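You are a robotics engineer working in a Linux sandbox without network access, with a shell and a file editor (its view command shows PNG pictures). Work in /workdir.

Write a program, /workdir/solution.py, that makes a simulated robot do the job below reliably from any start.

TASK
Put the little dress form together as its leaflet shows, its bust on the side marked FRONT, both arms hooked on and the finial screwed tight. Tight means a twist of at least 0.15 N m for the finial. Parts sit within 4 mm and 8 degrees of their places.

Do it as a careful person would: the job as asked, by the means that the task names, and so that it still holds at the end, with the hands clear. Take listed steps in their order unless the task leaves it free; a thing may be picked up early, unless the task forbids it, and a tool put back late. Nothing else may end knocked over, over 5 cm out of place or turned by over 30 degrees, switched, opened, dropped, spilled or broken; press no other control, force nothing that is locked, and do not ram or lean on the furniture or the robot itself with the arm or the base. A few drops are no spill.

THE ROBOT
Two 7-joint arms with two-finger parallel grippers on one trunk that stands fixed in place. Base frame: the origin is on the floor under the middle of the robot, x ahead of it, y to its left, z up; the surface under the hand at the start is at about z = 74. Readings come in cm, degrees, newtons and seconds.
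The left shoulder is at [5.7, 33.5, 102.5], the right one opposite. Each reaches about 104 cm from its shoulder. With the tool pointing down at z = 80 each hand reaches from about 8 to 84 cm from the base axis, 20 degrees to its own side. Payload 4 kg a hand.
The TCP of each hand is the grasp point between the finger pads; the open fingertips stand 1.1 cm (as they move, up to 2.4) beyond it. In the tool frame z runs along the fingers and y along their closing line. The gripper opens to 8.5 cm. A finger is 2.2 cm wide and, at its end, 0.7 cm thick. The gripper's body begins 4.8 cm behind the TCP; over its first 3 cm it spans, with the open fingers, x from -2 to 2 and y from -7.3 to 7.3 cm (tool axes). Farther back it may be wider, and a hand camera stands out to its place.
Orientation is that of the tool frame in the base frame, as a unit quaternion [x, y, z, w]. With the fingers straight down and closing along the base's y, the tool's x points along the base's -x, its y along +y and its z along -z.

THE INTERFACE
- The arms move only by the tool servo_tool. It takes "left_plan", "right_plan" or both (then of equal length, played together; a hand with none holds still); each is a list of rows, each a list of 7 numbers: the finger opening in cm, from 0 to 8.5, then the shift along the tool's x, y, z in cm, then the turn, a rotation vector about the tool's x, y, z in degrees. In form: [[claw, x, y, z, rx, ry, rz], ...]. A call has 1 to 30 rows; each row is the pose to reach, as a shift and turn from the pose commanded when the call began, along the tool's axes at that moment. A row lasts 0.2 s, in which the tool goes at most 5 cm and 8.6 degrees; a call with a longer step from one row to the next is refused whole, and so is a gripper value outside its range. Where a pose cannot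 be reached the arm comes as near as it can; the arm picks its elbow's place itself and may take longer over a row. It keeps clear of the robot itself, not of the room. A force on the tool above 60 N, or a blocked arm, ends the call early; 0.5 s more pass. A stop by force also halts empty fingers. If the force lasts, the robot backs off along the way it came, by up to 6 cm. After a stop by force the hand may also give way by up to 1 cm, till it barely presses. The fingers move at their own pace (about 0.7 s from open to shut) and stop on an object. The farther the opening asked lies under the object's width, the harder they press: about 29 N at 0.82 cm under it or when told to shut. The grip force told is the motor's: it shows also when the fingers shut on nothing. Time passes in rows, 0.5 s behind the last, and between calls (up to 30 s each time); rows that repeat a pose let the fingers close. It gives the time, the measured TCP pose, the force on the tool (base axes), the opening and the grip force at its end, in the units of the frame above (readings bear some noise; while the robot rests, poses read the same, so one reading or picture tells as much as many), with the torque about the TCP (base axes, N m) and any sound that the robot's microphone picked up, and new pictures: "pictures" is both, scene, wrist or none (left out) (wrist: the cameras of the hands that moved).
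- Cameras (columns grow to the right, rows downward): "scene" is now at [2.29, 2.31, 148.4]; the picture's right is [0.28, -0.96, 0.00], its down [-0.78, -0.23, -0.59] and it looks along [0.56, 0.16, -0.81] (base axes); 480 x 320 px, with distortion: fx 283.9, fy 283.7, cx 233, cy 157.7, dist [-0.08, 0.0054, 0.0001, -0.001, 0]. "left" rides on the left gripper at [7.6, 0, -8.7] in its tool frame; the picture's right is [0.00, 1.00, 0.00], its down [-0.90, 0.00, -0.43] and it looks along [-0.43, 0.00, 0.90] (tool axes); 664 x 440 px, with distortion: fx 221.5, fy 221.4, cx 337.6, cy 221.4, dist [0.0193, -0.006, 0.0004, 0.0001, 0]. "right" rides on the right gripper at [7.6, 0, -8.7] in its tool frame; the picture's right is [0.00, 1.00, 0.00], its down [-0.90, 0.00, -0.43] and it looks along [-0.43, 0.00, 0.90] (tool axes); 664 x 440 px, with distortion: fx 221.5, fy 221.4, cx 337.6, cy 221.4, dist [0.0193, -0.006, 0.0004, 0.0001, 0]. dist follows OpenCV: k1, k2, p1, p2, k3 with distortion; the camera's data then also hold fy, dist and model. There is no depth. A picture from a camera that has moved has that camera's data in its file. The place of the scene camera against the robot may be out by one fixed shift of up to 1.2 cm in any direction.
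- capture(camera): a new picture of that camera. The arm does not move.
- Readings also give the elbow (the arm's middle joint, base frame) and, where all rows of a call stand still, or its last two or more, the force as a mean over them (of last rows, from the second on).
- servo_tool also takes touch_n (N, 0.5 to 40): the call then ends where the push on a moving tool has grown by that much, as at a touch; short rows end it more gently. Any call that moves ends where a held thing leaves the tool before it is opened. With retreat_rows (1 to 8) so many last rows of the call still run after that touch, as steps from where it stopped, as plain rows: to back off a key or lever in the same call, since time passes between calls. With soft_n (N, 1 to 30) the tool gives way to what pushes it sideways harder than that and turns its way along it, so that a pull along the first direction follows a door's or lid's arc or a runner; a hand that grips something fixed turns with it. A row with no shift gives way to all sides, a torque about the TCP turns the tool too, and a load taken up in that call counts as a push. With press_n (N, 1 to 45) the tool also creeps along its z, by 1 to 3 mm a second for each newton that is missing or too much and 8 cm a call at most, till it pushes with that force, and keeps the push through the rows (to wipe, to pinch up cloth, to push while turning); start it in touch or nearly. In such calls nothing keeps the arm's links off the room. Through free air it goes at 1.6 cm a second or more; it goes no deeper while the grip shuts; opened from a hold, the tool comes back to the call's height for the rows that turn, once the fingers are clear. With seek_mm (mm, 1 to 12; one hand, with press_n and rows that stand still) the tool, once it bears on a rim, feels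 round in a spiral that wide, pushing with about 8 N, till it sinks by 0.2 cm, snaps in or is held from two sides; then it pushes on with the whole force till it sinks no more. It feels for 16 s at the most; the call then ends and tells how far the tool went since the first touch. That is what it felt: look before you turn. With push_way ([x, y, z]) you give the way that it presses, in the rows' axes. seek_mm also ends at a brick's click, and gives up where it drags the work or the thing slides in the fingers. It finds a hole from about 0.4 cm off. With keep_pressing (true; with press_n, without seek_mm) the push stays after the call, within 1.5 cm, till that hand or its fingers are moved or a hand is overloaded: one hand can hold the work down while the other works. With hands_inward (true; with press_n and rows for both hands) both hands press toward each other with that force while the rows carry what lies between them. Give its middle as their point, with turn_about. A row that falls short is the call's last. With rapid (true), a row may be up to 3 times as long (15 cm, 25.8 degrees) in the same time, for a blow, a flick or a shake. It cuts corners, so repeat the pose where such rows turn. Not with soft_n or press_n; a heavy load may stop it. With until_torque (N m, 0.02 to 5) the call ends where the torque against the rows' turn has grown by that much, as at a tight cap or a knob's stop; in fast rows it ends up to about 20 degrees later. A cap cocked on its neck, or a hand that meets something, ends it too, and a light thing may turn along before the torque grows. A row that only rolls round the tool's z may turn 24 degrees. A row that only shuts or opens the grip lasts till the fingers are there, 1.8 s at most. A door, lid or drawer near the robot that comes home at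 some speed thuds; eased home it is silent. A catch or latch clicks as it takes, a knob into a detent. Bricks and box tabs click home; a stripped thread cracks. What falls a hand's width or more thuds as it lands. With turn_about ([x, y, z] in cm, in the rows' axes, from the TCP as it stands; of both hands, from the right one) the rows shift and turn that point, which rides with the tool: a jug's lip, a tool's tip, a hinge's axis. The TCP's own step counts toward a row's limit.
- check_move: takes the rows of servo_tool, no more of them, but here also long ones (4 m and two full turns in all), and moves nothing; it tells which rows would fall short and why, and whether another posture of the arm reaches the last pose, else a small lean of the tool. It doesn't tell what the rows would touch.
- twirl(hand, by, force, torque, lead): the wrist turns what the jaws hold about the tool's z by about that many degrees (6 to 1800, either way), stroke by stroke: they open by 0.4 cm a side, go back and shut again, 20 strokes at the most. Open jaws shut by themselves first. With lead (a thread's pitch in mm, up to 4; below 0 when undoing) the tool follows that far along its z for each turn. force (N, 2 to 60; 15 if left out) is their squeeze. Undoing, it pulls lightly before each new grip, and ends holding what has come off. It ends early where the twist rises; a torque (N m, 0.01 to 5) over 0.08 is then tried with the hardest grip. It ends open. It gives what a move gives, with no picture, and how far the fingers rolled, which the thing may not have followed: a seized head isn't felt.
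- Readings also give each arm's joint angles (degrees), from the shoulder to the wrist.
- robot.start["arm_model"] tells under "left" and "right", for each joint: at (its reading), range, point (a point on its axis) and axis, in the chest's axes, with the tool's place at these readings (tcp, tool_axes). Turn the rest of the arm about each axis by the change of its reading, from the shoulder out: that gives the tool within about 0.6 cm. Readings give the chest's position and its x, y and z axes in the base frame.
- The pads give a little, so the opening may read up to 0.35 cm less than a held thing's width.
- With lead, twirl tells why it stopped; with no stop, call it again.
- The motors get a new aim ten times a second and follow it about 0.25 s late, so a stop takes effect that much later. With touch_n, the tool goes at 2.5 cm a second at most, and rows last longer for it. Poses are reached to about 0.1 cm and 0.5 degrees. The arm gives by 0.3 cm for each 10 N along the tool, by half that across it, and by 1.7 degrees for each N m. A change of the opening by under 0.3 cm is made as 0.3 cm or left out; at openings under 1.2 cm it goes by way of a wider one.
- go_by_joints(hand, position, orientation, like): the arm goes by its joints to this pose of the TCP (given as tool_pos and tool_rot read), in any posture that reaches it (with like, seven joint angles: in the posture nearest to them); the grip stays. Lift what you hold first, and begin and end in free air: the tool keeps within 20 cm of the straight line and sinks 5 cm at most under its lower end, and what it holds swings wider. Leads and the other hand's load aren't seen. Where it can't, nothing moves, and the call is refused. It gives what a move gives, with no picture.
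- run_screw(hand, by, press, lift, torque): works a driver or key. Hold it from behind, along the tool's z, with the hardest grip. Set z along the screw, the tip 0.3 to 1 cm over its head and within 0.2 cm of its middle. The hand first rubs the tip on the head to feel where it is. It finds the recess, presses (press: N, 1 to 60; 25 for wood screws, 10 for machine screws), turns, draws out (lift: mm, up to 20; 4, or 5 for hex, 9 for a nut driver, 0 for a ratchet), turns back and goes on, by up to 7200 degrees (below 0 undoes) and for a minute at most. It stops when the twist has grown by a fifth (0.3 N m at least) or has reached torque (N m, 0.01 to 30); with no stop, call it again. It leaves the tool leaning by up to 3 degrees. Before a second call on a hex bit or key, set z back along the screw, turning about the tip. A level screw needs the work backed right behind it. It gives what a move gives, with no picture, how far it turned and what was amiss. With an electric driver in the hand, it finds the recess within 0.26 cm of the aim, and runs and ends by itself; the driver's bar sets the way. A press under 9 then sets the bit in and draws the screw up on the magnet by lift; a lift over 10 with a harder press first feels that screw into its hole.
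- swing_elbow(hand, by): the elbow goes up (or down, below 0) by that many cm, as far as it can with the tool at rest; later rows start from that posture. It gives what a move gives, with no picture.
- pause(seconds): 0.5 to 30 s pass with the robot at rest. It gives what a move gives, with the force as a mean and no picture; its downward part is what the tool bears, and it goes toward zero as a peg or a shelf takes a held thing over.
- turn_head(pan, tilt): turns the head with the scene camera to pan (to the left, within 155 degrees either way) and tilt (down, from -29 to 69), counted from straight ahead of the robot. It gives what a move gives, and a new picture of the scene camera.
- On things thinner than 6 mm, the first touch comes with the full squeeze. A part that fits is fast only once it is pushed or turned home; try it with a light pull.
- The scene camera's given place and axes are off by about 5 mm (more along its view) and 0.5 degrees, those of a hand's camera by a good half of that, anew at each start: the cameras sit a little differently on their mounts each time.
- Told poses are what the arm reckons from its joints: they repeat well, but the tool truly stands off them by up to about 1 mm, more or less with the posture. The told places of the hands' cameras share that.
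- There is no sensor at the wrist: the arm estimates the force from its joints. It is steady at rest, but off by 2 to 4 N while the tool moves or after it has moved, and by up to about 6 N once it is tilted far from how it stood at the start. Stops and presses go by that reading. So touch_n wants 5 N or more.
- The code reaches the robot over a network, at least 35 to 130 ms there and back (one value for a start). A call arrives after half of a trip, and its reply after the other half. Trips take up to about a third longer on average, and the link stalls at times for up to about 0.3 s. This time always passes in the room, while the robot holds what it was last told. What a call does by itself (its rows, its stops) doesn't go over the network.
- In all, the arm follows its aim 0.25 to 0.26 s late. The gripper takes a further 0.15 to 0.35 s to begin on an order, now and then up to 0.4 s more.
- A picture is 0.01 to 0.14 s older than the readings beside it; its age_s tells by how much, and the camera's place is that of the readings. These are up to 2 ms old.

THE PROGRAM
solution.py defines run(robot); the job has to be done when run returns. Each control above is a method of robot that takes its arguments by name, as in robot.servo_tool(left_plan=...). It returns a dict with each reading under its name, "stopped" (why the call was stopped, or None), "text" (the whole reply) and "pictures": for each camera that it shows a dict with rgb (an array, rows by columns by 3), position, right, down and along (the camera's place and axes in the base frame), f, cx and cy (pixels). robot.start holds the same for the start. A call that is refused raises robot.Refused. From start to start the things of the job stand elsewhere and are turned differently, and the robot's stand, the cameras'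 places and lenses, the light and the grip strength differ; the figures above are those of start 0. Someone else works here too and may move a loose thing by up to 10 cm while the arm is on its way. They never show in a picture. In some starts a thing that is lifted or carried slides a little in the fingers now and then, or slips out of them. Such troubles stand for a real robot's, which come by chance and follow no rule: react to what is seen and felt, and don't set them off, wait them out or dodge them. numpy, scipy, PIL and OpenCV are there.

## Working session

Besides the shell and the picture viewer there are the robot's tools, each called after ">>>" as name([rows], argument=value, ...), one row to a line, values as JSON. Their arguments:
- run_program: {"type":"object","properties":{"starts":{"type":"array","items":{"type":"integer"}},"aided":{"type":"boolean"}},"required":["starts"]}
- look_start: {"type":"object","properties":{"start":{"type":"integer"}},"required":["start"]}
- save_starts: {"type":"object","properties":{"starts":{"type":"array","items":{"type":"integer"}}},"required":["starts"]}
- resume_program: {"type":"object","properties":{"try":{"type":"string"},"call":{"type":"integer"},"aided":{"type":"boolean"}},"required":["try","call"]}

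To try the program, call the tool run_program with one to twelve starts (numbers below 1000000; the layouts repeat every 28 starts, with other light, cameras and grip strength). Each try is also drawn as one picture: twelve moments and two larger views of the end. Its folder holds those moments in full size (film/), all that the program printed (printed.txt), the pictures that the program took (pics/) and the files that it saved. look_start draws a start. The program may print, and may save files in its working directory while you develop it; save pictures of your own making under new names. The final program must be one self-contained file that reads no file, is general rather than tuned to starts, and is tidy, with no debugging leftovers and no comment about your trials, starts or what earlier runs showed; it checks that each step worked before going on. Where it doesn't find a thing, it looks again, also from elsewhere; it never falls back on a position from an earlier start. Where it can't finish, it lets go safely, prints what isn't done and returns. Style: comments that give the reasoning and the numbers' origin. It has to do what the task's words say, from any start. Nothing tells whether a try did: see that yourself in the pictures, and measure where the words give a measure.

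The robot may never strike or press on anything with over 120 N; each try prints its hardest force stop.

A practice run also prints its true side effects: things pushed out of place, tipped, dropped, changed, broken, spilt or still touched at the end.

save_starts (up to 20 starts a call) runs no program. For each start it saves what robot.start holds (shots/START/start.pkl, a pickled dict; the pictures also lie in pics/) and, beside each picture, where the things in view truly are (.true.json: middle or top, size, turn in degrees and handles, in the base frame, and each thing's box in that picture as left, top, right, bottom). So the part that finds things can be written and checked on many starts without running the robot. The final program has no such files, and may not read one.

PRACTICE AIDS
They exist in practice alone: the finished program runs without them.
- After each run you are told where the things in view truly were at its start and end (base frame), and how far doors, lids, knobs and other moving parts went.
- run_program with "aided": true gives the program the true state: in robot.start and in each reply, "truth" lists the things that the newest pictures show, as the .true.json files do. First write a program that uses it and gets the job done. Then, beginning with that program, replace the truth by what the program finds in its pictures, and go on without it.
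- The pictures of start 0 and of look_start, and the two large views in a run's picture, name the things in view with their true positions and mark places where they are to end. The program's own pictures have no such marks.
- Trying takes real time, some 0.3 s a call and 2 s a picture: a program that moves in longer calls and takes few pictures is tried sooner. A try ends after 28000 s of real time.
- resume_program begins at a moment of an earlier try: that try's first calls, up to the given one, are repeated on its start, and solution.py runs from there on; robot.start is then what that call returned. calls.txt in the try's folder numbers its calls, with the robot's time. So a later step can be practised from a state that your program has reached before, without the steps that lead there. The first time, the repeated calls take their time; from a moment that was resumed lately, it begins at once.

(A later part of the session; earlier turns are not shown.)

```bash
cd /workdir; cat src/60_plan.py src/22_fit.py
```

```text
# ---------------------------------------------------------------- choosing grasps and places

SPARE = 2.0         # the fingers open by this much more than a part's width,
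NARROW = 1.1        # and by this much where there is little room: five times the error of a close look
ABOVE = 2.5         # a part comes to the form this far over its entry
BACK_OFF = 6.0      # a hand that has let go draws back along its fingers by this much
DETOUR = 4.0        # what a second grasp costs, on the scale of the grasps' own costs
STROKE = 100.0      # the finial is turned by this much at a time, which the arms manage at full stretch

Seat = namedtuple("Seat", "host offset")       # a place on the form: the host's pose times the offset


def cheapest(candidates, price, enough=4, patience=150):
    """The best of (guess, item) pairs as (cost, item), or None.

    `price` gives what an item costs on top of its guess, inf if it will not do. That takes time,
    so the items are priced in the order of their guesses, till a few have turned out usable.
    """
    best, usable = None, 0
    for guess, item in sorted((c for c in candidates if c[0] < np.inf), key=lambda c: c[0])[:patience]:
        if usable == enough or (best and guess >= best[0]):
            break
        cost = guess + price(item)
        usable += cost < np.inf
        if cost < (best[0] if best else np.inf):
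            best = cost, item
    return best


class Planner(Watch):
    """Works out, from what is known now, how a part can get to its place."""

    def way_price(self, hand, poses, opening, points, least=0.5, fellow=None):
        """The price of leading a hand straight through these poses: it grows as the room shrinks."""
        line = [poses[0]] + [p for a, b in zip(poses, poses[1:]) for p in between(a, b, 1.5)]
        room, height = self.hand_clearance(line, opening, points)
        if room < least or height < 0 or self.posture_for(hand, poses, points, fellow) is None:
            return np.inf
        return 0.6 * max(0.0, 2.9 - room) + 5 * max(0.0, 0.8 - room)

    # ------------------------------------------------------------ on the table

    def table_way(self, solid, pose, grasp):
        """The tool over a part and at it, the fingertips kept 1.5 mm off the table."""
        tool = pose @ grasp.tool
        tips = min(put(tool, pad)[:, 2].min() for _, pad in pads(grasp.width) + pads(min(OPEN, grasp.width + SPARE)))
        tool = shift(z=np.clip(self.room.table + 0.15 - tips, 0, 0.4)) @ tool
        return [shift(z=max(5.0, put(pose, solid.points)[:, 2].max() + 2.5 - tips)) @ tool, tool]

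    def table_price(self, hand, thing, pose, grasp):
        poses = self.table_way(thing.solid, pose, grasp)
        if self.hand_clearance(between(*poses, 1.5), grasp.width + NARROW, put(pose, thing.solid.skin))[0] < 0.15:
            return np.inf
        return self.way_price(hand, poses, grasp.width + NARROW, self.obstacles(thing), 0.2)

    def spare(self, thing, poses, width):
        """How much wider than a part the fingers may open on this way."""
        room = self.hand_clearance(between(*poses, 1.5), width + NARROW, self.obstacles(thing))[0]
        return float(np.clip(NARROW + 2 * (room - 0.6), NARROW, SPARE))

    def picks(self, thing, pose, onward):
        """(guess, (hand, grasp)) for taking a part; `onward` gives the cost of what follows."""
        for hand in self.hands.values():
            for index, grasp in enumerate(GRASPS[thing.kind]):
                tool = pose @ grasp.tool
                if tool[2, 2] < -FLATTEST:
                    strain = hand.chain.strain(tool)
                    if strain < np.inf:
                        yield grasp.cost + strain + onward(hand, index), (hand, grasp)

    # ------------------------------------------------------------ on the form

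    def seats(self, thing):
        """The ways in which a part may sit on the form."""
        name, offset = SEATS[thing.kind]
        host = self.things[name]
        if thing.kind == "arm":
            taken = [t.pose[:3, 3] for t in self.things.values() if t.kind == "arm" and t.fitted]
            return [Seat(host, side @ offset) for side in (turn(), turn(z=180))
                    if all(np.linalg.norm((host.pose @ side @ offset)[:3, 3] - p) > SOCKET_Y for p in taken)]
        return [Seat(host, offset @ turn(z=spin)) for spin in range(0, 360, SYMMETRY[thing.kind] or 15)]

    def form_way(self, thing, seat, tool):
        """The tool over the form, with the part seated, at the ends of a stroke, and drawn back."""
        place = seat.host.pose @ seat.offset
        seated = [place @ turn(z=s * STROKE / 2) @ tool for s in ((0, 1, -1) if thing.kind == "finial" else (0,))]
        return [shift(z=way_in(thing.kind) + ABOVE) @ seated[0], *seated, seated[-1] @ shift(z=-BACK_OFF)]

    def choose_seat(self, hand, thing, tool, width):
        """(cost, seat) for a part that is held with the tool at this pose in its frame."""
        points = self.obstacles(thing)
        ways = [(seat, self.form_way(thing, seat, tool)) for seat in self.seats(thing)]
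        best = cheapest([(max(hand.chain.strain(pose) for pose in way[:-1]), (seat, way)) for seat, way in ways],
                        lambda item: self.way_price(hand, item[1], width + 1.2, points, 0.2), enough=2, patience=6)
        return best and (best[0], best[1][0])

    def seating_costs(self, thing):
        """A function that gives the cost of fitting a part with a hand and one of its grasps."""
        @functools.lru_cache(maxsize=None)
        def cost(hand, index):
            grasp = GRASPS[thing.kind][index]
            if not SYMMETRY[thing.kind]:        # a round part: the grasp's heading does not matter
                first = next(k for k, g in enumerate(GRASPS[thing.kind]) if np.allclose(g.tool[2], grasp.tool[2]))
                if first != index:
                    return cost(hand, first)
            best = grasp.final and self.choose_seat(hand, thing, grasp.tool, grasp.width)
            return best[0] if best else np.inf
        return cost

    def choose_turner(self):
        """(hand, grasp, seat) for turning the finial where it sits."""
        finial = self.things["finial"]
        styles = {g.cost: g for g in GRASPS["finial"] if g.final}.values()
        options = [(best[0] + grasp.cost, hand, grasp, best[1]) for hand in self.hands.values() for grasp in styles
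                   if (best := self.choose_seat(hand, finial, grasp.tool, grasp.width))]
        if not options:
            raise Trouble("no hand can turn the finial")
        return min(options, key=lambda option: option[0])[1:]

    @staticmethod
    def postures_along(hand, way):
        """The postures that an arm will go through, from where it is, on its way through these poses."""
        path = hand.chain.follow(hand.joints, [p for a, b in zip([hand.tool, *way], way) for p in between(a, b, 4.0, 15.0)])
        return hand.joints if path is None else path

    # ------------------------------------------------------------ ways round

    def choose_pick(self, thing):
        """(hand, grasp): if possible one that fits the part, else one that can pass it on."""
        seating = self.seating_costs(thing)

        def price(item):
            return self.table_price(item[0], thing, thing.pose, item[1])

        def price_with(onward):
            def total(item):
                cost = price(item)
                best = cost < np.inf and onward(item[0], thing, item[1], seating)
                return cost + best[0] if best else np.inf
            return total

        def detours(_, index):
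            return DETOUR * (1 if can_rest(thing.kind, GRASPS[thing.kind][index]) else 3)

        best = cheapest(self.picks(thing, thing.pose, seating), price)
        for count, onward in enumerate([self.choose_hand_over] * (thing.kind == "arm") + [self.choose_spot], 1):
            if best is None or best[0] > count * (DETOUR + 3):
                detour = cheapest(self.picks(thing, thing.pose, detours), price_with(onward), enough=2, patience=120)
                best = min(filter(None, (best, detour)), key=lambda b: b[0], default=None)
        if best is None:
            raise Trouble(f"no way is found to take the {thing.name}")
        return best[1]

    def with_hand_over(self, thing, seating):
        """Like `seating`, but an arm, which never lies as it must be held, may change hands first."""
        finals = [index for index, grasp in enumerate(GRASPS[thing.kind]) if grasp.final]
        if thing.kind != "arm":
            return seating
        return lambda hand, _: DETOUR + min(seating(self.other(hand), index) for index in finals)

    def choose_spot(self, hand, thing, grasp, seating):
        """(cost, pose): where to put a part down; with `seating`, so that it can then be taken the right way."""
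        points, seating, downs = self.obstacles(thing), seating and self.with_hand_over(thing, seating), RESTS[thing.kind]
        if not can_rest(thing.kind, grasp):     # a fallen part is first laid so that it can be stood up
            downs = FALLEN.get(thing.kind, ())
            seating = seating and (lambda _, index: 0 if can_rest(thing.kind, GRASPS[thing.kind][index]) else np.inf)
        tree, candidates = cKDTree(points[points[:, 2] < self.room.table + 12, :2]), []
        for down in downs:
            rest = resting(thing.kind, down)
            for x, y, yaw in itertools.product((44, 51, 58), range(-28, 29, 7), range(0, 360, 30)):
                pose = shift(x, y, self.room.table) @ turn(z=yaw) @ rest
                tool = pose @ grasp.tool
                if tool[2, 2] < -FLATTEST and hand.chain.strain(tool) < 3:
                    room = tree.query(put(pose, thing.solid.skin[::6])[:, :2])[0].min()
                    if room > 3:
                        after = min((guess for guess, _ in self.picks(thing, pose, seating)), default=np.inf) if seating else 0
                        candidates.append((hand.chain.strain(tool) + after + 0.3 * max(0, 8 - room), pose))

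        def price(pose):
            cost = self.table_price(hand, thing, pose, grasp)
            if not seating:
                return cost
            options = list(self.picks(thing, pose, seating))
            best = cost < np.inf and cheapest(options, lambda o: self.table_price(o[0], thing, pose, o[1]), 1, 6)
            return cost + best[0] - min(guess for guess, _ in options) if best else np.inf
        return cheapest(candidates, price, enough=3, patience=60)

    def choose_hand_over(self, giver, thing, grasp, seating):
        """(cost, (the giver's pose, the taker's grasp)) for passing a part from hand to hand.

        That is done low over the table, so that a part that slips has not far to fall.
        """
        taker, points, candidates = self.other(giver), self.obstacles(thing), []
        for index, theirs in enumerate(GRASPS[thing.kind]):
            if not theirs.final or seating(taker, index) == np.inf:
                continue
            across = inv(grasp.tool) @ theirs.tool
            room = self.hand_clearance_from(across, theirs.width, grasp.width)
            if room < 0.4:
                continue
            for head, tilt, roll in itertools.product((30, 60, 90), (20, 40, 60, 75), range(0, 360, 20)):
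                axes = lean(-giver.chain.side * head, tilt) @ turn(z=roll)
                if (axes @ across)[2, 2] < -0.15:
                    for place in itertools.product((43, 49), (-14, 0, 14), (85, 92)):
                        pose = placed(axes, place)
                        candidates.append((theirs.cost + seating(taker, index) + max(0, 1.5 - room) + (place[2] - 85) / 7
                                           + giver.chain.strain(pose) + taker.chain.strain(pose @ across)
                                           + max(pose[2, 2], (pose @ across)[2, 2]) + 1, (pose, theirs)))

        def price(item):
            pose, theirs = item
            part = pose @ inv(grasp.tool)
            ways = [pose, pose @ shift(z=-BACK_OFF)], [part @ theirs.tool @ shift(z=-BACK_OFF), part @ theirs.tool]
            if (min(min(self.hand_clearance(way, OPEN, points)) for way in ways) < 2.5
                    or self.load_clearance(thing.solid, [part], points) < 2.5):
                return np.inf
            joints = self.posture_for(giver, ways[0], points)
            return np.inf if joints is None else self.way_price(taker, ways[1], OPEN, points, 2.5, joints)
        return cheapest(candidates, price, enough=1, patience=400)

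    @staticmethod
    def hand_clearance_from(across, width, fellow_width):
        """The room between two hands, as one comes to the pose `across` in the other's frame."""
        shape, fellow = hand_at(width + SPARE), hand_at(fellow_width + 1.2).skin
        return min(shape.distance(put(inv(across @ shift(z=-back)), fellow), 3.0).min() for back in (0, 2, 4, 6))

    # ------------------------------------------------------------ where to watch from

    def viewpoint(self, watcher, way, groups, joint):
        """A pose from which the free hand sees the other one's work, square to that one's own view.

        The working hand will go through the poses `way`. Each of `groups` is a set of points of
        which a good share should be seen.
        """
        worker = self.other(watcher)
        line = [way[0]] + [p for a, b in zip(way, way[1:]) for p in between(a, b, 4.0, 25.0)]
        points = np.vstack([self.obstacles(beside=watcher), skins((hand_at(worker.gap + SPARE), p) for p in line)])
        fellow, screens = self.postures_along(worker, way), self.known() + worker.solids()
        own = unit((joint - (worker.tool @ worker.camera)[:3, 3]) * (1, 1, 0))
        candidates = []
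        for head, (tilt, flip), distance, rise in itertools.product(
                range(-135, 136, 15), ((20, False), (35, False), (50, False), (60, True), (78, True)), (16, 20, 25), (-18, 0, 12)):
            axes = lean(head, tilt, flip)
            sight = put(turn(z=head), (np.sin(dip := np.radians(tilt + (-25.5 if flip else 25.5) + rise)), 0, -np.cos(dip)))
            pose = placed(axes, joint - distance * sight - put(axes, watcher.camera[:3, 3]))
            candidates.append((watcher.chain.strain(pose) + 4 * (unit(sight * (1, 1, 0)) @ own) ** 2
                               + distance / 6 + 3 * sight[2] ** 2, pose))

        def price(pose):
            if min(self.hand_clearance([pose], OPEN, points)) < 2.9:
                return np.inf
            camera, cost = pose @ watcher.camera, 0.0
            for group in groups:
                local, rays = put(inv(camera), group), group - camera[:3, 3]
                depth = np.linalg.norm(rays, axis=1)
                seen = (np.abs(local[:, :2]) < local[:, 2:] * (1.3, 0.9)).all(1)
                for solid, at in screens + [(hand_at(OPEN, with_camera=False), pose)]:
                    seen &= solid.hit(put(inv(at), camera[:3, 3]), rays / depth[:, None] @ at[:3, :3])[0] > depth - 0.5
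                cost -= np.log(min(1.0, 0.05 + 2 * seen.mean()))
            return np.inf if self.posture_for(watcher, [pose], points, fellow) is None else cost
        best = cheapest(candidates, price, enough=40, patience=600)


# ---------------------------------------------------------------- fitting shapes to pictures

class Fit:
    """A solid whose pose is sought near `pose`.

    It may shift along and turn about the axes of the frame `about`, by `slack` (six standard
    deviations). `support` is then the share of its outline that was found where it belongs,
    `seen` the length of that outline in sample points.
    """

    def __init__(self, solid, pose, about, slack):
        self.solid, self.start, self.about = solid, clean(pose), clean(about)
        self.slack = np.asarray(slack, float)
        self.change = np.zeros(6)
        self.support, self.seen = 0.0, 0

    @property
    def pose(self):
        return self.about @ from_six(self.change) @ inv(self.about) @ self.start


EDGE_NOISE = 2.0    # px; far above the true scatter, since neighbouring points err together
MOUNT_SLACK = np.array([0.3, 0.3, 0.5, 0.35, 0.35, 0.35])   # how far off a hand's camera may be told
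DRIFT_SLACK = np.array([0.12, 0.12, 0.12, 0.1, 0.1, 0.1])   # and how far one arm from the other


def edge_rows(view, solid, pose, others, reach):
    """Outline points in the base frame, their misses and weights, and the miss per cm of shift."""
    found = outline(view, solid, pose, others)
    points, normal = put(pose, found[:, :3]), found[:, 3:5]
    if not len(points):
        return points, np.zeros(0), np.zeros(0), points
    miss, weight = find_edges(view, view.project(points)[0], normal, found[:, 5], reach)
    seen = put(inv(view.pose), points)
    slope = np.c_[normal, -(normal * seen[:, :2]).sum(1) / seen[:, 2]] * view.focus[0] / seen[:, 2:]
    return points, miss, weight, slope @ view.pose[:3, :3].T


def motion_columns(frame, points, slope):
    """The change of the misses with a shift along and a turn about the axes of `frame`."""
    slope = slope @ frame[:3, :3]
    return np.c_[slope, np.radians(np.cross(put(inv(frame), points), slope))]


def adjust(fits, views, reaches, others=(), mounts=(), drifts=()):
    """Moves the fits, and these mounts and drifts, till the outlines lie on the pictures' edges.

    One round for each of `reaches`, the distance in px within which edges are sought. For a
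    mount the open finger pads count too: they tie the camera to the hand.
    """
    cameras = [*mounts, *drifts]
    count = len(fits) + len(cameras)
    slack = np.concatenate([fit.slack for fit in fits] + [MOUNT_SLACK] * len(mounts) + [DRIFT_SLACK] * len(drifts))
    for reach in reaches:
        blocks, misses, weights, owners = [], [], [], []
        for view in views:
            own = [k for k, camera in enumerate(cameras, len(fits)) if camera is view.mount or camera is view.drift]
            for k in range(-1 if own and mounts else 0, len(fits)):
                if k < 0:
                    hides, view.hides = view.hides, [(hand_at(view.opening, with_pads=False, with_camera=False), view.tool)]
                    points, miss, weight, slope = edge_rows(view, Solid(pads(view.opening)), view.tool, (), reach)
                    view.hides = hides
                else:
                    rest = [(f.solid, f.pose) for f in fits if f is not fits[k]]
                    points, miss, weight, slope = edge_rows(view, fits[k].solid, fits[k].pose, [*rest, *others], reach)
                block = np.zeros((len(miss), count, 6))
                if k >= 0:
                    block[:, k] = motion_columns(fits[k].about @ shift(*fits[k].change[:3]), points, slope)
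                if own:
                    block[:, own[0]] = -motion_columns(view.pose, points, slope)
                blocks.append(block.reshape(len(miss), 6 * count))
                misses.append(miss), weights.append(weight), owners.append(np.full(len(miss), k))
        slopes, miss, weight, owner = map(np.concatenate, (blocks, misses, weights, owners))
        now = np.concatenate([fit.change for fit in fits] + cameras)
        step = np.zeros(6 * count)
        for width in np.geomspace(reach, max(0.6, 0.22 * reach), 6):      # ever harder on stray edges
            w = weight / (1 + ((miss - slopes @ step) / width) ** 2) ** 2 / EDGE_NOISE ** 2
            step = np.linalg.solve(slopes.T @ (slopes * w[:, None]) + np.diag(slack ** -2),
                                   slopes.T @ (w * miss) - now / slack ** 2)
        good = (np.abs(miss - slopes @ step) < 1.0) & (weight > 0.25)
        for k, fit in enumerate(fits):
            fit.change += step[6 * k:6 * k + 6]
            fit.seen = int((owner == k).sum())
            fit.support = good[owner == k].sum() / (fit.seen + 3)
        for k, camera in enumerate(cameras, len(fits)):
            camera += step[6 * k:6 * k + 6]


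def on_table(kind, pose, loose=1.0, solid=None):
    """A fit for a part on the table. Long parts may lie rolled, or with an end on something."""
    solid = solid or SHAPES[kind]
    middle = put(pose, solid.middle)
    spin = 12 * loose if SYMMETRY[kind] else 0.01
    if abs(pose[2, 2]) > 0.95:
        return Fit(solid, pose, shift(*middle), [loose, loose, 0.05, 0.05, 0.05, spin])
    about = shift(*middle) @ turn(z=heading(pose[:3, 2]))
    roll, pitch = {"pole": (0.5, 1.5), "arm": (3, 1.5), "finial": (0.01, 3)}.get(kind, (3, 4))
    return Fit(solid, pose, about, [loose, loose, 0.2, roll, pitch, 12 * loose])


def better_reversed(solid, pose, views, others):
    """By how much the support of a part with a front grows if it is taken to face the other way."""
    fits = [Fit(solid, pose @ turn(z=spin), pose, (0.15, 0.15, 0.1, 1, 1, 2)) for spin in (0, 180)]
    for fit in fits:
        adjust([fit], views, (4, 3, 2), others)
    return fits[1].support - fits[0].support
```

```bash
cd /workdir; cat dev/hooks.py dev/t_main.py dev/t_topple.py dev/ev.sh dev/lib.py dev/see.py dev/ed.py; ls runs | tail -20
```

```text
# ---- development hooks (not part of the final program)
import pickle, time, os, traceback
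np.set_printoptions(precision=2,suppress=True,linewidth=200)
TRUE={'square pole':'pole','hip section':'hip','waist section':'waist','bust section':'bust','padded arm':'arm','neck cap':'cap','finial':'finial','dress form foot':'foot'}
LOG=dict(views=[],fits=[],states={}); TRUTH={}
def note_truth(r):
    T={}
    for t in r.get('truth') or []:
        if t['name'] in TRUE: T.setdefault(TRUE[t['name']],[]).append(t)
    TRUTH.update(T)
def versus(kind,pose):
    if pose is None: return 'LOST'
    m=put(pose,SHAPES[kind].middle); s=f'{m} tilt {angle(pose[:3,2],UP):.1f} yaw {heading(pose[:3,0]):.1f}'
    if kind in TRUTH:
        t=min(TRUTH[kind],key=lambda t:np.linalg.norm(m-t['centre'])); s+=f" | err {m-t['centre']} true yaw {t['yaw']} tilt {t['tilt']}"
    return s
_call=Rig.call; NCALL=[0]; T0=time.process_time()
def call(self,control,**a):
    r=_call(self,control,**a); NCALL[0]+=1; note_truth(r); self.time=r.get('time_s',getattr(self,'time',0)); self.last=r
    if a.get('until_torque'): print('   grip force',[r[h+'_grasp_force'] for h in HANDS],end='')
    if r.get('stopped'): print(f'  [{NCALL[0]}] {control} stopped:',r['stopped'][:210],{h.name:h.force for h in self.hands.values()})
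    for line in r.get('text','').splitlines():
        if any(s in line for s in ('sound','heard','click','thud','crack')): print(f'  [{NCALL[0]}] TEXT',line[:200])
    return r
Rig.call=call
_view_of=Rig.view_of
def view_of(self,hand,picture):
    v=_view_of(self,hand,picture); v.id=len(LOG['views'])
    LOG['views'].append(dict(pic=dict(picture,position=v.told[:3,3].copy()),hand=hand.name,tool=hand.tool,gap=hand.gap,mount=hand.mount.copy(),call=NCALL[0],truth=dict(TRUTH),
        loads=[(h.load.kind,h.tool@h.held) for h in self.hands.values() if h.load],other=(self.other(hand).tool,self.other(hand).gap),known={t.name:t.pose for t in self.things.values()}))
    return v
Rig.view_of=view_of
def note(self,what,thing,*d):
    if isinstance(d[0],Fit):
        f=d[0]; LOG['fits'].append(dict(what=what,name=thing.name,kind=thing.kind,pose=f.pose,view=len(LOG['views'])-1,support=f.support))
        if what!='recheck' or f.support<0.6 or f.slack[0]>0.2:
            print(f'  [{NCALL[0]}|v{len(LOG["views"])-1}] {what} {thing.name}: sup {f.support:.2f}/{f.seen} ch {f.change}',versus(thing.kind,f.pose))
    else: print(f'  [{NCALL[0]}] {what} {thing.name}:',*[np.round(x,2) if not isinstance(x,str) else x for x in d])
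Watch.note=note
def show(x):
    if isinstance(x,(Hand,Thing)): return x.name
    if isinstance(x,Grasp): return f'G(w{x.width} c{x.cost:.1f} {x.final})'
    if isinstance(x,Seat): return f'Seat({x.host.name} {heading(x.offset[:3,0]):.0f})'
    if isinstance(x,np.ndarray) and x.shape==(4,4): return f'<{x[:3,3].round(1)} head {heading(x[:3,2]):.0f} tilt {angle(x[:3,2],-UP):.0f} cam {"up" if x[2,0]>0 else "down"}>'
    return str(x)[:30]
def traced(cls,name):
    f=getattr(cls,name)
    def g(self,*a,**k):
        print(f'[{NCALL[0]} t={getattr(self,"time",0):.0f} cpu={time.process_time()-T0:.0f}] {name}',*[show(x) for x in (a[:2] if name=='go_to' else a)])
        return f(self,*a,**k)
    setattr(cls,name,g)
for _n in ('tighten','pick','put_down','hand_over','insert','find_lost','park','go_to'): traced(Fitter,_n)
def state_of(w):
    return dict(things={n:(t.pose,t.fitted) for n,t in w.things.items()},room=dict(w.room.__dict__),call=NCALL[0],
        hands={n:dict(mount=h.mount.copy(),aim=h.aim,opening=h.opening,load=h.load and h.load.name,held=h.held,width=h.width,final=h.final,joints=h.joints,tool=h.tool,gap=h.gap) for n,h in w.hands.items()})
def restore(cls,robot,start,S):
    real=getattr(robot,'start',None)
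    class Fake: pass
    f=Fake(); f.start=start; w=cls(f); w.robot=robot; w.start0=start
    for n,(p,fit) in S['things'].items(): w.things[n].pose=None if p is None else clean(p); w.things[n].fitted=fit
    w.room=Room.__new__(Room); w.room.__dict__.update(S['room'])
    for n,d in S['hands'].items():
        h=w.hands[n]; h.__dict__.update(d); h.load=d['load'] and w.things[d['load']]
    NCALL[0]=S['call']; return w
_advance=Fitter.advance
def advance(self,thing):
    LOG['states'][NCALL[0]]=state_of(self); print(f'== state {NCALL[0]}: {thing.name}')
    return _advance(self,thing)
Fitter.advance=advance
def dump(w=None):
    if w is not None and w.room: LOG['states'][NCALL[0]]=state_of(w); print('== end state',NCALL[0])
    for v in LOG['views']:
        if not isinstance(v['pic']['rgb'],bytes): v['pic']['rgb']=cv2.imencode('.png',v['pic']['rgb'])[1].tobytes()
    pickle.dump(LOG,open('log.pkl','wb'))
def begin(cls,robot,resume=None):
    if resume:
        L=pickle.load(open(f'/workdir/runs/{resume[0]}/log.pkl','rb')); LOG['start']=L['start']
        return restore(cls,robot,L['start'],L['states'][resume[1]])
    LOG['start']=dict(robot.start); note_truth(robot.start); w=cls(robot); w.survey()
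    for th in w.things.values(): print(th.name,versus(th.kind,th.pose))
    print({h.name:h.mount for h in w.hands.values()},'back',w.room.back[::25].round(),'left',w.room.left,len(w.room.clutter))
    return w
def run(robot):
    w=None
    try:
        w=begin(Fitter,robot,RESUME)
        left = list(itertools.dropwhile(lambda name: w.done(w.things[name]) or fit_part(w, w.things[name]), ORDER[:UPTO]))
        print('LEFT',left)
        if UPTO==8: clear_hands(w)
        print('END t',w.time,'cpu',time.process_time()-T0)
    except Exception: traceback.print_exc(file=__import__('sys').stdout)
    finally: dump(w)
def topple(w,thing,down,rng):
    kind=thing.kind; opts=[(g+rng.uniform(0,3),o) for g,o in w.picks(thing,thing.pose,lambda *a:0) if unit(down)@o[1].tool[:3,2]>0.5]
    keep=RESTS[kind]
    def spot(hand,grasp):
        RESTS[kind]=[down]
        try: return w.choose_spot(hand,thing,grasp,None)
        finally: RESTS[kind]=keep
    best=cheapest(opts,lambda o:w.table_price(o[0],thing,thing.pose,o[1])+0 if w.table_price(o[0],thing,thing.pose,o[1])<np.inf and spot(*o) else np.inf,1,30)
    if not best: print('no topple'); return
    hand,grasp=best[1]; w.pick(thing,hand,grasp); pose=spot(hand,Grasp(inv(hand.held),hand.width,0,False))[1]
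    over,at=w.table_way(thing.solid,pose,Grasp(inv(hand.held),hand.width,0,False))
    w.go_to(hand,over,at); up=hand.aim; w.move_free(hand,shift(z=3)@at); w.let_go(hand,2.5); w.move_free(hand,up); print('TOPPLED',thing.name,down,'at',put(pose,thing.solid.middle))
_fl=Fitter.find_lost
def find_lost(self):
    lost=self.lost(); _fl(self)
    for t in lost: print('   FOUND',t.name,versus(t.kind,t.pose), '' if t.pose is None else -t.pose[2,:3])
Fitter.find_lost=find_lost
def run(robot):
    w=None
    try:
        w=begin(Fitter,robot,RESUME); rng=np.random.default_rng(int(1000*w.things['cap'].middle[0]))
        for name in ORDER:
            thing=w.things[name]
            if name in ('hip','bust','finial') or (name in ('waist','arm 1') and rng.random()<0.4):
                downs=FALLEN[thing.kind][:1 if name=='hip' else 2]
                try: topple(w,thing,downs[rng.integers(len(downs))],rng)
                except Trouble as t: print('Trouble while toppling',t)
            if name=='finial': w.tight=True
            if not fit_part(w,thing): print('LEFT',name); break
        print('END t',w.time,'cpu',time.process_time()-T0)
    except Exception: traceback.print_exc(file=__import__('sys').stdout)
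    finally: dump(w); print('\n'*0+'.'*2500)
#!/bin/bash
# ev.sh RUN... : the events of these runs
for d in "$@"; do for r in /workdir/runs/$d*; do echo "--- $(basename $r)"; grep "Trouble\|stopped\|TEXT\|left out\|On the form\|TOPPLED\|FOUND\|no topple\|LEFT\|Error\|Not done\|not drawn" $r/printed.txt | grep -v "changed by as much" | cut -c1-${W:-165} | uniq -c | sed 's/^ *1 //' | head -${N:-30}; done; done
import glob,pickle,sys,time
sys.path.insert(0,'dev')
for _f in sorted(glob.glob('src/*.py')): exec(compile(open(_f).read(),_f,'exec'))
from mont import *
np.set_printoptions(precision=2,suppress=True,linewidth=200)
def load_log(d):
    L=pickle.load(open(d+'/log.pkl','rb'))
    for v in L['views']: v['pic']['rgb']=cv2.imdecode(np.frombuffer(v['pic']['rgb'],np.uint8),1)
    return L
def as_view(v,mount=None):
    w=View(v['pic'],v['mount'] if mount is None else mount,v['tool'],v['gap'])
    w.hides=[(hand_at(v['gap'],with_camera=False),v['tool']),(hand_at(v['other'][1]),v['other'][0])]
    return w
"""see.py RUN view-ids... : pictures with the outlines of what the program believed just after"""
exec(open('dev/lib.py').read())
d=glob.glob('runs/'+sys.argv[1]+'*')[0]; L=load_log(d); ims=[]
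zoom=[a for a in sys.argv[2:] if a.startswith('z')]; raw='raw' in sys.argv
for a in sys.argv[2:]:
    if not a.isdigit(): continue
    i=int(a); v=L['views'][i]; w=as_view(v)
    S={n:(SHAPES[n.split()[0]],p) for n,p in v['known'].items() if p is not None}
    for k,p in v['loads']: S['load']=(SHAPES[k],p)
    for f in L['fits']:
        if f['view'] in (i,i+1) and f['what'] in('load','host','recheck','in hand') and (f['view']==i or f['what']!='recheck'): S['load' if f['what'] in('load','in hand') else f['name']]=(SHAPES[f['kind']],f['pose'])
    draws=[]
    for n,(s,p) in S.items():
        o=outline(w,s,p,[x for m,x in S.items() if m!=n],spacing=4)
        if len(o) and not raw:
            px=w.project(put(p,o[:,:3]))[0]; m,c=find_edges(w,px,o[:,3:5],o[:,5],3); draws.append((px,px+m[:,None]*o[:,3:5],c))
    crop=tuple(map(int,zoom[0][1:].split(','))) if zoom else (0,0,664,440)
    im=overlay(w.rgb,draws,crop=crop,size=(900,620) if len(sys.argv)<8 else (664,440))
    if v['tool'][2,0]>0: im=im[::-1,::-1]
    ims.append(label(im,f"{i} {v['hand']} call {v['call']}"))
montage(ims,2 if len(ims)<5 else 3,'pics/see.png')
def sub(p,a,b):
    p='/workdir/'+p; s=open(p).read(); assert s.count(a)>=1,(p,a); open(p,'w').write(s.replace(a,b))
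023_start16
024_start16
025_start0
025_start10
025_start2
025_start3
025_start4
025_start5
025_start6
025_start7
025_start8
025_start9
026_start11
026_start13
026_start14
026_start15
026_start17
026_start19
026_start21
026_start22
```

```bash
cd /workdir; cat src/10_solid.py src/12_hand.py src/20_view.py src/30_chain.py
```

```text
# ---------------------------------------------------------------- shapes

FABRIC, WOOD, BRASS, STEEL, DARK, RUBBER, CLOTH = range(7)


class Solid:
    """A thing made of convex pieces, each given as (material, corner points)."""

    def __init__(self, pieces):
        self.pieces = [(material, np.asarray(points, float)) for material, points in pieces]
        self.materials, self.corners = zip(*self.pieces)
        self.planes = [np.unique(ConvexHull(c).equations.round(5), axis=0) for c in self.corners]
        self.centres = np.array([(c.max(0) + c.min(0)) / 2 for c in self.corners])
        self.radii = np.array([np.linalg.norm(c - m, axis=1).max()
                               for c, m in zip(self.corners, self.centres)])
        self.points = np.vstack(self.corners)
        self.middle = (self.points.max(0) + self.points.min(0)) / 2
        self.radius = np.linalg.norm(self.points - self.middle, axis=1).max()

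    def distance(self, points, far=5.0, material=None):
        """A lower bound of each point's distance from it (below 0: inside), `far` at the most."""
        out = np.full(len(points), far)
        rows = np.flatnonzero(cdist([self.middle], points)[0] < self.radius + far)
        points = points[rows]
        near = cdist(self.centres, points) < self.radii[:, None] + far
        for k in np.flatnonzero(near.any(1)):
            if material in (None, self.materials[k]):
                d = (self.planes[k][:, :3] @ points[near[k]].T + self.planes[k][:, 3:]).max(0)
                out[rows[near[k]]] = np.minimum(out[rows[near[k]]], d)
        return out

    def hit(self, origin, rays):
        """How far along each unit ray it is first met (inf: never), and in which material."""
        depth = np.full(len(rays), np.inf)
        material = np.full(len(rays), -1)
        to = self.centres - origin
        near = (to ** 2).sum(1) - (rays @ to.T) ** 2 < self.radii ** 2
        for k in np.flatnonzero(near.any(0)):
            rows = np.flatnonzero(near[:, k])
            normals, offsets = self.planes[k][:, :3], self.planes[k][:, 3]
            slope = rays[rows] @ normals.T
            t = -(normals @ origin + offsets) / np.where(np.abs(slope) < 1e-9, 1e-9, slope)
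            enter = np.where(slope <= -1e-9, t, -np.inf).max(1)
            leave = np.where(slope > -1e-9, t, np.inf).min(1)
            first = (enter < leave) & (enter > 0) & (enter < depth[rows])
            depth[rows[first]] = enter[first]
            material[rows[first]] = self.materials[k]
        return depth, material

    def skin(self):
        """Points all over its surface: 0.4 cm apart on a part, 0.8 cm on anything larger."""
        pitch, points = 0.4 if self.radius < 12.5 else 0.8, []
        for corners in self.corners:
            for a, b, c in corners[ConvexHull(corners).simplices]:
                n = int(max(map(np.linalg.norm, (a - b, b - c, c - a))) / pitch) + 1
                i, j = np.triu_indices(n + 1)
                points.append(a + np.outer(i / n, b - a) + np.outer(1 - j / n, c - a))
        points = np.vstack(points)
        return points[np.unique(np.round(points / pitch), axis=0, return_index=True)[1]]


def skins(things):
    """Points all over these (solid, pose) pairs."""
    return np.vstack([np.zeros((0, 3))] + [put(pose, solid.skin) for solid, pose in things])


def around(points, others, margin):
    """Those points that lie within a margin of the box round some others."""
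    low, high = others.min(0) - margin, others.max(0) + margin
    for axis in (2, 1, 0):
        points = points[(points[:, axis] > low[axis]) & (points[:, axis] < high[axis])]
    return points


def box(x, y, z):
    """Corners of a box, from the two ends along each axis."""
    return np.array(list(itertools.product(x, y, z)), float)


def ring(z, rx, ry=None, power=2.0, count=32):
    """A level circle or superellipse."""
    t = np.arange(count) * 2 * np.pi / count
    x, y = (np.sign(w) * np.abs(w) ** (2 / power) for w in (np.cos(t), np.sin(t)))
    return np.c_[rx * x, (rx if ry is None else ry) * y, np.full(count, z)]


def square(z, half):
    return box((-half, half), (-half, half), (z,))


def stack(material, rings, breaks=()):
    """Pieces through a row of rings, cut at `breaks`, where the outline bends inwards."""
    cuts = [0, *breaks, len(rings) - 1]
    return [(material, np.vstack(rings[a:b + 1])) for a, b in zip(cuts, cuts[1:])]


def turned(material, profile, breaks=(), count=32):
    """A body of revolution, from its (height, radius) pairs."""
    return stack(material, [ring(z, r, count=count) for z, r in profile], breaks)


def hole(outline):
    """The dark mouth of a hole, as a film on the face that it is in."""
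    return [(DARK, np.vstack([outline - 0.004 * UP, outline + 0.004 * UP]))]


# ---------------------------------------------------------------- the hand

PAD = 1.1       # half a finger's width
OPEN = 8.5


def fingertip(opening):
    """How far the tips stand beyond the TCP: they swing on 5.7 cm links, from 1.1 (open) to 2.4."""
    return 2.42 - 5.5 * (1 - np.sqrt(1 - ((opening / 2 - 0.48) / 5.715) ** 2))


def pads(opening):
    tip, half = fingertip(opening), opening / 2
    return [(RUBBER, np.vstack([box((-PAD, PAD), (s * half, s * (half + 0.7)), (tip - 3.75, tip - 0.3)),
                                box((-0.95, 0.95), (s * half, s * (half + 0.5)), (tip,))])) for s in (-1, 1)]


@functools.lru_cache(maxsize=None)
def hand_shape(opening, with_pads=True, with_camera=True):
    """The hand in its tool frame, as measured in side views taken by the other hand."""
    tip, half = fingertip(opening), opening / 2
    pieces = [box((-2, 2), (-2, 2), (-4.8,)), box((-2, 2), (-4.1, 4.1), (-8, -10))]
    pieces = [np.vstack(pieces), box((-5.2, -3), (-1.8, 1.8), (-11.8, -8.2)),
              np.vstack([ring(-9.9, 3.8, count=12), ring(-22, 3.9, count=12)])]
    if with_camera:
        pieces += [np.vstack([box((6.3, 9.5), (-1.5, 1.5), (-9.2, -10.6)), box((7, 8.6), (-1.5, 1.5), (-8.2, -11.4)),
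                              box((3.5,), (-0.6, 0.6), (-12.3,))]), box((3.5, 7.6), (-4.7, 4.7), (-16.5, -12.8))]
    for s in (-1, 1):
        backing = box((-0.95, 0.95), (s * (half + 0.6), s * (half + 1.25)), (tip - 3.75, tip - 0.6))
        joint = box((-1.75, 1.75), (s * (half + 0.15), s * (half + 1.5)), (tip - 5.0, tip - 3.8))
        corner = box((-1.5, 1.5), (s * (half + 3.0),), (tip - 5.5, tip - 4.3))
        knuckle = box((-1.95, 1.95), (s * 0.7, s * 2.0), (-7.9,))
        elbow = box((-1.5, 1.5), (s * 3.5, s * 6.7), (-6.3 - 0.2 * opening, -7.0 - 0.25 * opening))
        pieces += [backing, np.vstack([joint, corner]), np.vstack([joint * (1.1, 1, 1), knuckle]),
                   np.vstack([corner, corner - (0, s * 1.2, 0), elbow])]
    return Solid([(RUBBER, p) for p in pieces] + (pads(opening) if with_pads else []))


def hand_at(opening, **kinds):
    return hand_shape(round(float(np.clip(opening, 0, OPEN + 0.1)), 1), **kinds)


# ---------------------------------------------------------------- pictures

# Colours as (least, most) of log red/green, log blue/green and log green, each taken against the
# table's colour in the same picture, which cancels exposure and colour cast. Read off close-ups.
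COLOURS = np.array([
    [(0.13, 0.27), (-0.16, 0.05), (-0.8, 0.6)],     # fabric
    [(0.27, 1.2), (-0.35, 0.2), (-2.5, -0.15)],     # dark wood
    [(0.1, 0.9), (-3.0, -0.35), (-1.5, 0.6)],       # brass
    [(0.08, 0.22), (0.04, 0.25), (-1.0, 0.9)],      # steel
    [(-0.5, 1.0), (-1.0, 0.6), (-5.0, -0.8)],       # a hole
    [(-0.2, 0.3), (-0.2, 0.35), (-5.0, -0.7)],      # the black fingers
    [(-0.06, 0.035), (-0.07, 0.06), (-1.1, 0.5)],   # the table, lit or in shade
])


def resemblance(relative, material):
    """How much colours, divided by the table's, look like a material (0 to 1)."""
    log = np.log(np.maximum(relative, 0.02))
    value = np.stack([log[..., 0] - log[..., 1], log[..., 2] - log[..., 1], log[..., 1]], -1)
    limits = COLOURS[np.asarray(material, int)]
    if limits.ndim == 3:
        limits = limits[:, None]
    beyond = np.maximum(0, np.maximum(limits[..., 0] - value, value - limits[..., 1]))
    return np.exp(-((beyond / (0.05, 0.08, 0.25)) ** 2).sum(-1))


def table_colour(rgb):
    """The colour of the table: the middle one of the greenest large part of a picture."""
    small = cv2.resize(rgb, None, fx=0.125, fy=0.125, interpolation=cv2.INTER_AREA).reshape(-1, 3)
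    small = small[small[:, 1] > 0.55 * np.percentile(small[:, 1], 70)] + 1
    green = np.log(small[:, 1] / small[:, 0])
    return np.median(small[green > np.percentile(green, 96) - 0.05], axis=0)


class View:
    """One picture, with the camera's data. `mount` is the shared correction of its camera."""

    def __init__(self, picture, mount, tool=None, opening=OPEN):
        self.rgb = picture["rgb"].astype(np.float32)
        self.cloth = table_colour(self.rgb)
        told = np.column_stack([picture["right"], picture["down"], picture["along"]])
        self.told = shift(*picture["position"])
        self.told[:3, :3] = Rotation.from_matrix(told).as_matrix()
        self.focus = np.array([picture["f"], picture["fy"]])
        self.centre = np.array([picture["cx"], picture["cy"]])
        self.dist = np.asarray(picture["dist"], float)
        self.mount, self.tool, self.opening = mount, tool, opening
        self.drift = np.zeros(6)    # a correction for this one picture: the arm is told to 1 mm only
        self.hides = []             # (solid, pose) of the hands, which may stand in front

    @property
    def pose(self):
        return self.told @ from_six(self.mount + self.drift)

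    def to_pixels(self, flat):
        """Pixels of points on the plane one unit before the lens (OpenCV's lens model)."""
        k1, k2, p1, p2, k3 = self.dist
        x, y = flat[..., 0], flat[..., 1]
        r = x * x + y * y
        grow = 1 + r * (k1 + r * (k2 + r * k3))
        return np.stack([x * grow + 2 * p1 * x * y + p2 * (r + 2 * x * x),
                         y * grow + p1 * (r + 2 * y * y) + 2 * p2 * x * y], -1) * self.focus + self.centre

    def to_flat(self, pixels):
        flat = (pixels - self.centre) / self.focus
        for _ in range(6):
            flat = flat + (pixels - self.to_pixels(flat)) / self.focus
        return flat

    def project(self, points, border=2):
        """Pixels of points of the base frame, and which of them are in the picture."""
        seen = put(inv(self.pose), points)
        flat = seen[..., :2] / np.maximum(seen[..., 2:], 1e-3)
        pixels = self.to_pixels(np.clip(flat, -1.8, 1.8))
        size = np.array(self.rgb.shape[1::-1])
        return pixels, (seen[..., 2] > 1) & ((pixels >= border) & (pixels < size - 1 - border)).all(-1)

    def rays(self, flat):
        rays = np.c_[flat, np.ones(len(flat))] @ self.pose[:3, :3].T
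        return rays / np.linalg.norm(rays, axis=1)[:, None]

    def at_height(self, pixels, z):
        """Where the sight lines of these pixels reach the height z."""
        rays, eye = self.rays(self.to_flat(np.atleast_2d(pixels))), self.pose[:3, 3]
        return eye + rays * ((z - eye[2]) / np.minimum(rays[:, 2], -1e-3))[:, None]

    def cast(self, flat, things):
        """Depth, material and index of the first of `things` on each sight line."""
        rays, eye = self.rays(flat), self.pose[:3, 3]
        depth, material, index = np.full(len(rays), np.inf), np.full(len(rays), -1), np.full(len(rays), -1)
        for k, (solid, pose) in enumerate(things):
            d, m = solid.hit(put(inv(pose), eye), rays @ pose[:3, :3])
            first = d < depth
            depth[first], material[first], index[first] = d[first], m[first], k
        return depth, material, index

    def sample(self, image, pixels):
        pixels = np.asarray(pixels, np.float32)
        return np.stack([ndimage.map_coordinates(layer, [pixels[..., 1], pixels[..., 0]], order=1, mode="nearest")
                         for layer in np.moveaxis(np.atleast_3d(image), 2, 0)], -1)


def outline(view, solid, pose, others, spacing=2.5):
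    """The points of a solid's outline that the view ought to show as edges.

    Gives the points in the solid's frame, their outward directions in the picture, their
    materials, and the pieces' corners that they lie between.
    """
    in_camera = inv(view.pose) @ pose
    found = []
    for k, corners in enumerate(solid.corners):
        seen = put(in_camera, corners)
        if seen[:, 2].min() < 0.5:
            continue
        flat = seen[:, :2] / seen[:, 2:]
        a = cv2.convexHull(flat.astype(np.float32) * 200, returnPoints=False)[:, 0]
        b = np.roll(a, -1)
        side = flat[b] - flat[a]
        length = np.linalg.norm(side, axis=1) + 1e-12
        run = np.r_[0, np.cumsum(length)]
        count = int(np.clip(run[-1] * view.focus[0] / spacing, 8, 400))
        at = (np.arange(count) + 0.5) * run[-1] / count
        e = np.searchsorted(run, at) - 1
        t = (at - run[e]) / length[e]
        t = t * seen[a[e], 2] / (t * seen[a[e], 2] + (1 - t) * seen[b[e], 2])    # undo the perspective
        found.append(np.c_[corners[a[e]] + t[:, None] * (corners[b[e]] - corners[a[e]]),
                           side[e, 1] / length[e], -side[e, 0] / length[e],
                           np.full(count, solid.materials[k]), np.full(count, k), a[e], b[e], t])
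    found = np.vstack(found) if found else np.zeros((0, 10))
    found = found[view.project(put(pose, found[:, :3]), border=6)[1]]
    seen, normal, material = put(in_camera, found[:, :3]), found[:, 3:5], found[:, 5]
    flat, distance = seen[:, :2] / seen[:, 2:], np.linalg.norm(seen, axis=1)
    things = [(solid, pose), *others, *view.hides]
    # An edge shows if its own material lies inside it, and something else, farther off, outside.
    keep = np.ones(len(found), bool)
    for step in (-2.0, -0.7, 0.7, 2.5):
        rows = np.flatnonzero(keep)
        depth, met, index = view.cast(flat[rows] + normal[rows] * step / view.focus[0], things)
        if step < 0:
            keep[rows] = (index == 0) & (met == material[rows])
        else:
            slack = 0.25 + 3 * step * distance[rows] / view.focus[0]
            keep[rows] = (met != material[rows]) & (depth > distance[rows] - slack)
    return found[keep]


# Brightness edges also come from shadows, so the two colour differences count three times as much.
OPPONENT = np.array([[0.35, 0.45, 0.2], [3.0, -3.0, 0.0], [-0.75, -0.75, 1.5]]).T


def find_edges(view, pixels, normal, material, reach):
    """How far out along its normal each outline point's edge is seen (px), and how clearly (0 to 1)."""
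    steps = np.arange(-reach - 3, reach + 3.01, 0.5)
    along = np.c_[-normal[:, 1], normal[:, 0]]
    line = pixels[:, None] + steps[:, None] * normal[:, None]
    colour = sum(view.sample(view.rgb, line + s * along[:, None]) for s in (-1.0, 0.0, 1.0)) / 3
    fitting = resemblance(colour / view.cloth, material)
    value = colour @ OPPONENT
    n = len(steps) - 12
    inner, outer = (sum(value[:, k:k + n] for k in ks) / 3 for ks in ((3, 4, 5), (7, 8, 9)))
    strength = np.linalg.norm(outer - inner, axis=2)
    inside, outside = (sum(fitting[:, k:k + n] for k in ks) / 3 for ks in ((1, 2, 3), (9, 10, 11)))
    score = np.sqrt(strength) * (0.1 + inside) * (1.3 - outside) * np.exp(-0.5 * (steps[6:-6] / reach) ** 2)
    peak = np.ones_like(score, bool)
    peak[:, 1:] &= strength[:, 1:] >= strength[:, :-1]
    peak[:, :-1] &= strength[:, :-1] >= strength[:, 1:]
    peak[:, [0, -1]] = False
    best, rows = (score * peak).argmax(1).clip(1, n - 2), np.arange(len(score))
    low, top, high = (strength[rows, best + k] for k in (-1, 0, 1))
    offset = steps[6 + best] + 0.25 * (high - low) / np.maximum(2 * top - low - high, 1e-3)
    clear = peak[rows, best] * np.clip((top / view.cloth[1] - 0.05) / 0.12, 0, 1)
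    return offset.clip(-reach, reach), clear * np.clip(0.2 + 1.6 * inside[rows, best], 0, 1)


# ---------------------------------------------------------------- the arms' joints

class Chain:
    """The kinematics of one arm, from robot.start["arm_model"]."""

    def __init__(self, start, hand):
        model, axes, chest = start["arm_model"][hand], np.array(start["chest axes"]), start["chest position"]
        self.side, self.zero = SIDE[hand], np.array(model["at"])
        self.low, self.high = np.array(model["range"]).T
        self.points = np.array(model["point"]) @ axes + chest
        self.axes = np.array([unit(a) for a in np.array(model["axis"]) @ axes])
        self.tool = shift(*(np.array(model["tcp"]) @ axes + chest))
        self.tool[:3, :3] = Rotation.from_matrix((np.array(model["tool_axes"]) @ axes).T).as_matrix()
        self.cross = np.array([np.cross(np.eye(3), a) for a in self.axes])
        self.wrist = put(inv(self.tool), self.points[5])

    def forward(self, joints):
        """For rows of joint angles: the tool's poses, and the joints' points and axes."""
        angles = np.radians(np.atleast_2d(joints) - self.zero)[..., None, None]
        turns = np.eye(3) + np.sin(angles) * self.cross + (1 - np.cos(angles)) * (self.cross @ self.cross)
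        pose, points, axes = np.tile(np.eye(4), (len(turns), 1, 1)), [], []
        for k in range(7):
            points.append(pose[:, :3, :3] @ self.points[k] + pose[:, :3, 3])
            axes.append(pose[:, :3, :3] @ self.axes[k])
            pose[:, :3, :3] = pose[:, :3, :3] @ turns[:, k]
            pose[:, :3, 3] = points[k] - pose[:, :3, :3] @ self.points[k]
        return pose @ self.tool, np.stack(points, 1), np.stack(axes, 1)

    def solve(self, goal, seeds, rounds):
        """Joint angles that reach a pose with the least motion from each seed, as the arm does."""
        joints = np.array(seeds, float, ndmin=2)
        for _ in range(rounds):
            poses, points, axes = self.forward(joints)
            turning = Rotation.from_matrix(goal[:3, :3] @ poses[:, :3, :3].transpose(0, 2, 1)).as_rotvec()
            error = np.c_[goal[:3, 3] - poses[:, :3, 3], 30 * turning]      # a radian weighs as 30 cm
            if np.abs(error).max() < 0.01:
                break
            slopes = np.concatenate([np.cross(axes, poses[:, None, :3, 3] - points), 30 * axes], 2)
            step = np.degrees(slopes @ np.linalg.solve(slopes.transpose(0, 2, 1) @ slopes + 2 * np.eye(6),
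                                                       error[..., None]))[..., 0]
            joints += step * np.minimum(1, 35 / (np.abs(step).max(1, keepdims=True) + 1e-9))
            joints[:, 1::2] = joints[:, 1::2].clip(self.low[1::2], self.high[1::2])
        return joints, np.linalg.norm(error, axis=1) < 0.08

    def strain(self, goal):
        """A quick guess of how awkward a pose is, from the wrist's place; inf if out of reach.

        Upper arm and forearm span 73.5 cm. A hand that points back at its own shoulder is awkward.
        """
        line = put(goal, self.wrist) - self.points[1]
        span = np.linalg.norm(line)
        if not 30 < span < 72.6:
            return np.inf
        return ((max(0, span - 66) / 5) ** 2 + (max(0, 42 - span) / 8) ** 2
                + (max(0, angle(line, goal[:3, 2]) - 100) / 20) ** 2)

    def postures(self, goal):
        """Postures that reach a pose with the elbow up and the wrist bent the usual way, best first."""
        line = put(goal, self.wrist) - self.points[1]
        seeds = np.array([[-self.side * heading(line) + 0.7 * swing, 40, swing, 75, roll, 65, 0]
                          for swing in (-50, -20, 15) for roll in (-70, 0, 70)])
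        tools = self.forward(seeds)[0]
        seeds[:, 6] = [np.degrees(np.arctan2(t[:3, 1] @ goal[:3, 0] - t[:3, 0] @ goal[:3, 1],
                                             t[:3, 0] @ goal[:3, 0] + t[:3, 1] @ goal[:3, 1])) for t in tools]
        seeds[:, 6] *= np.sign(self.axes[6] @ self.tool[:3, 2])
        joints, reached = self.solve(goal, seeds, 25)
        joints[:, ::2] = (joints[:, ::2] + 180) % 360 - 180
        joints = joints[reached & (joints[:, 5] > 12) & (np.abs(joints[:, 4]) < 150) & self.within(joints)]
        room = np.minimum(joints - self.low, self.high - joints)
        cost = (((np.maximum(0, 35 - room) / 15) ** 2).sum(1) + ((joints[:, 2] + 20) / 45) ** 2
                + (joints[:, 4] / 120) ** 2 + (np.maximum(0, 35 - joints[:, 5]) / 15) ** 2)
        return joints[np.argsort(cost)]

    def within(self, joints):
        return (np.minimum(joints - self.low, self.high - joints) > (4, 4, 4, 7, 4, 2, 5)).all(-1)

    def follow(self, joints, poses):
        """The postures along a row of poses, or None if a joint runs out on the way."""
        path = []
        for pose in poses:
            (joints,), (reached,) = self.solve(pose, joints, 8)
            if not (reached and self.within(joints)):
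                return None
            path.append(joints)


def between(start, goal, step=4.0, twist=8.0):
    """Poses along the straight way to a goal, at most `step` cm and `twist` degrees apart."""
    change = six(inv(start) @ goal)
    count = max(1, int(np.ceil(max(np.linalg.norm(change[:3]) / step, np.linalg.norm(change[3:]) / twist))))
    return [start @ from_six(change * k / count) for k in range(1, count + 1)]
```

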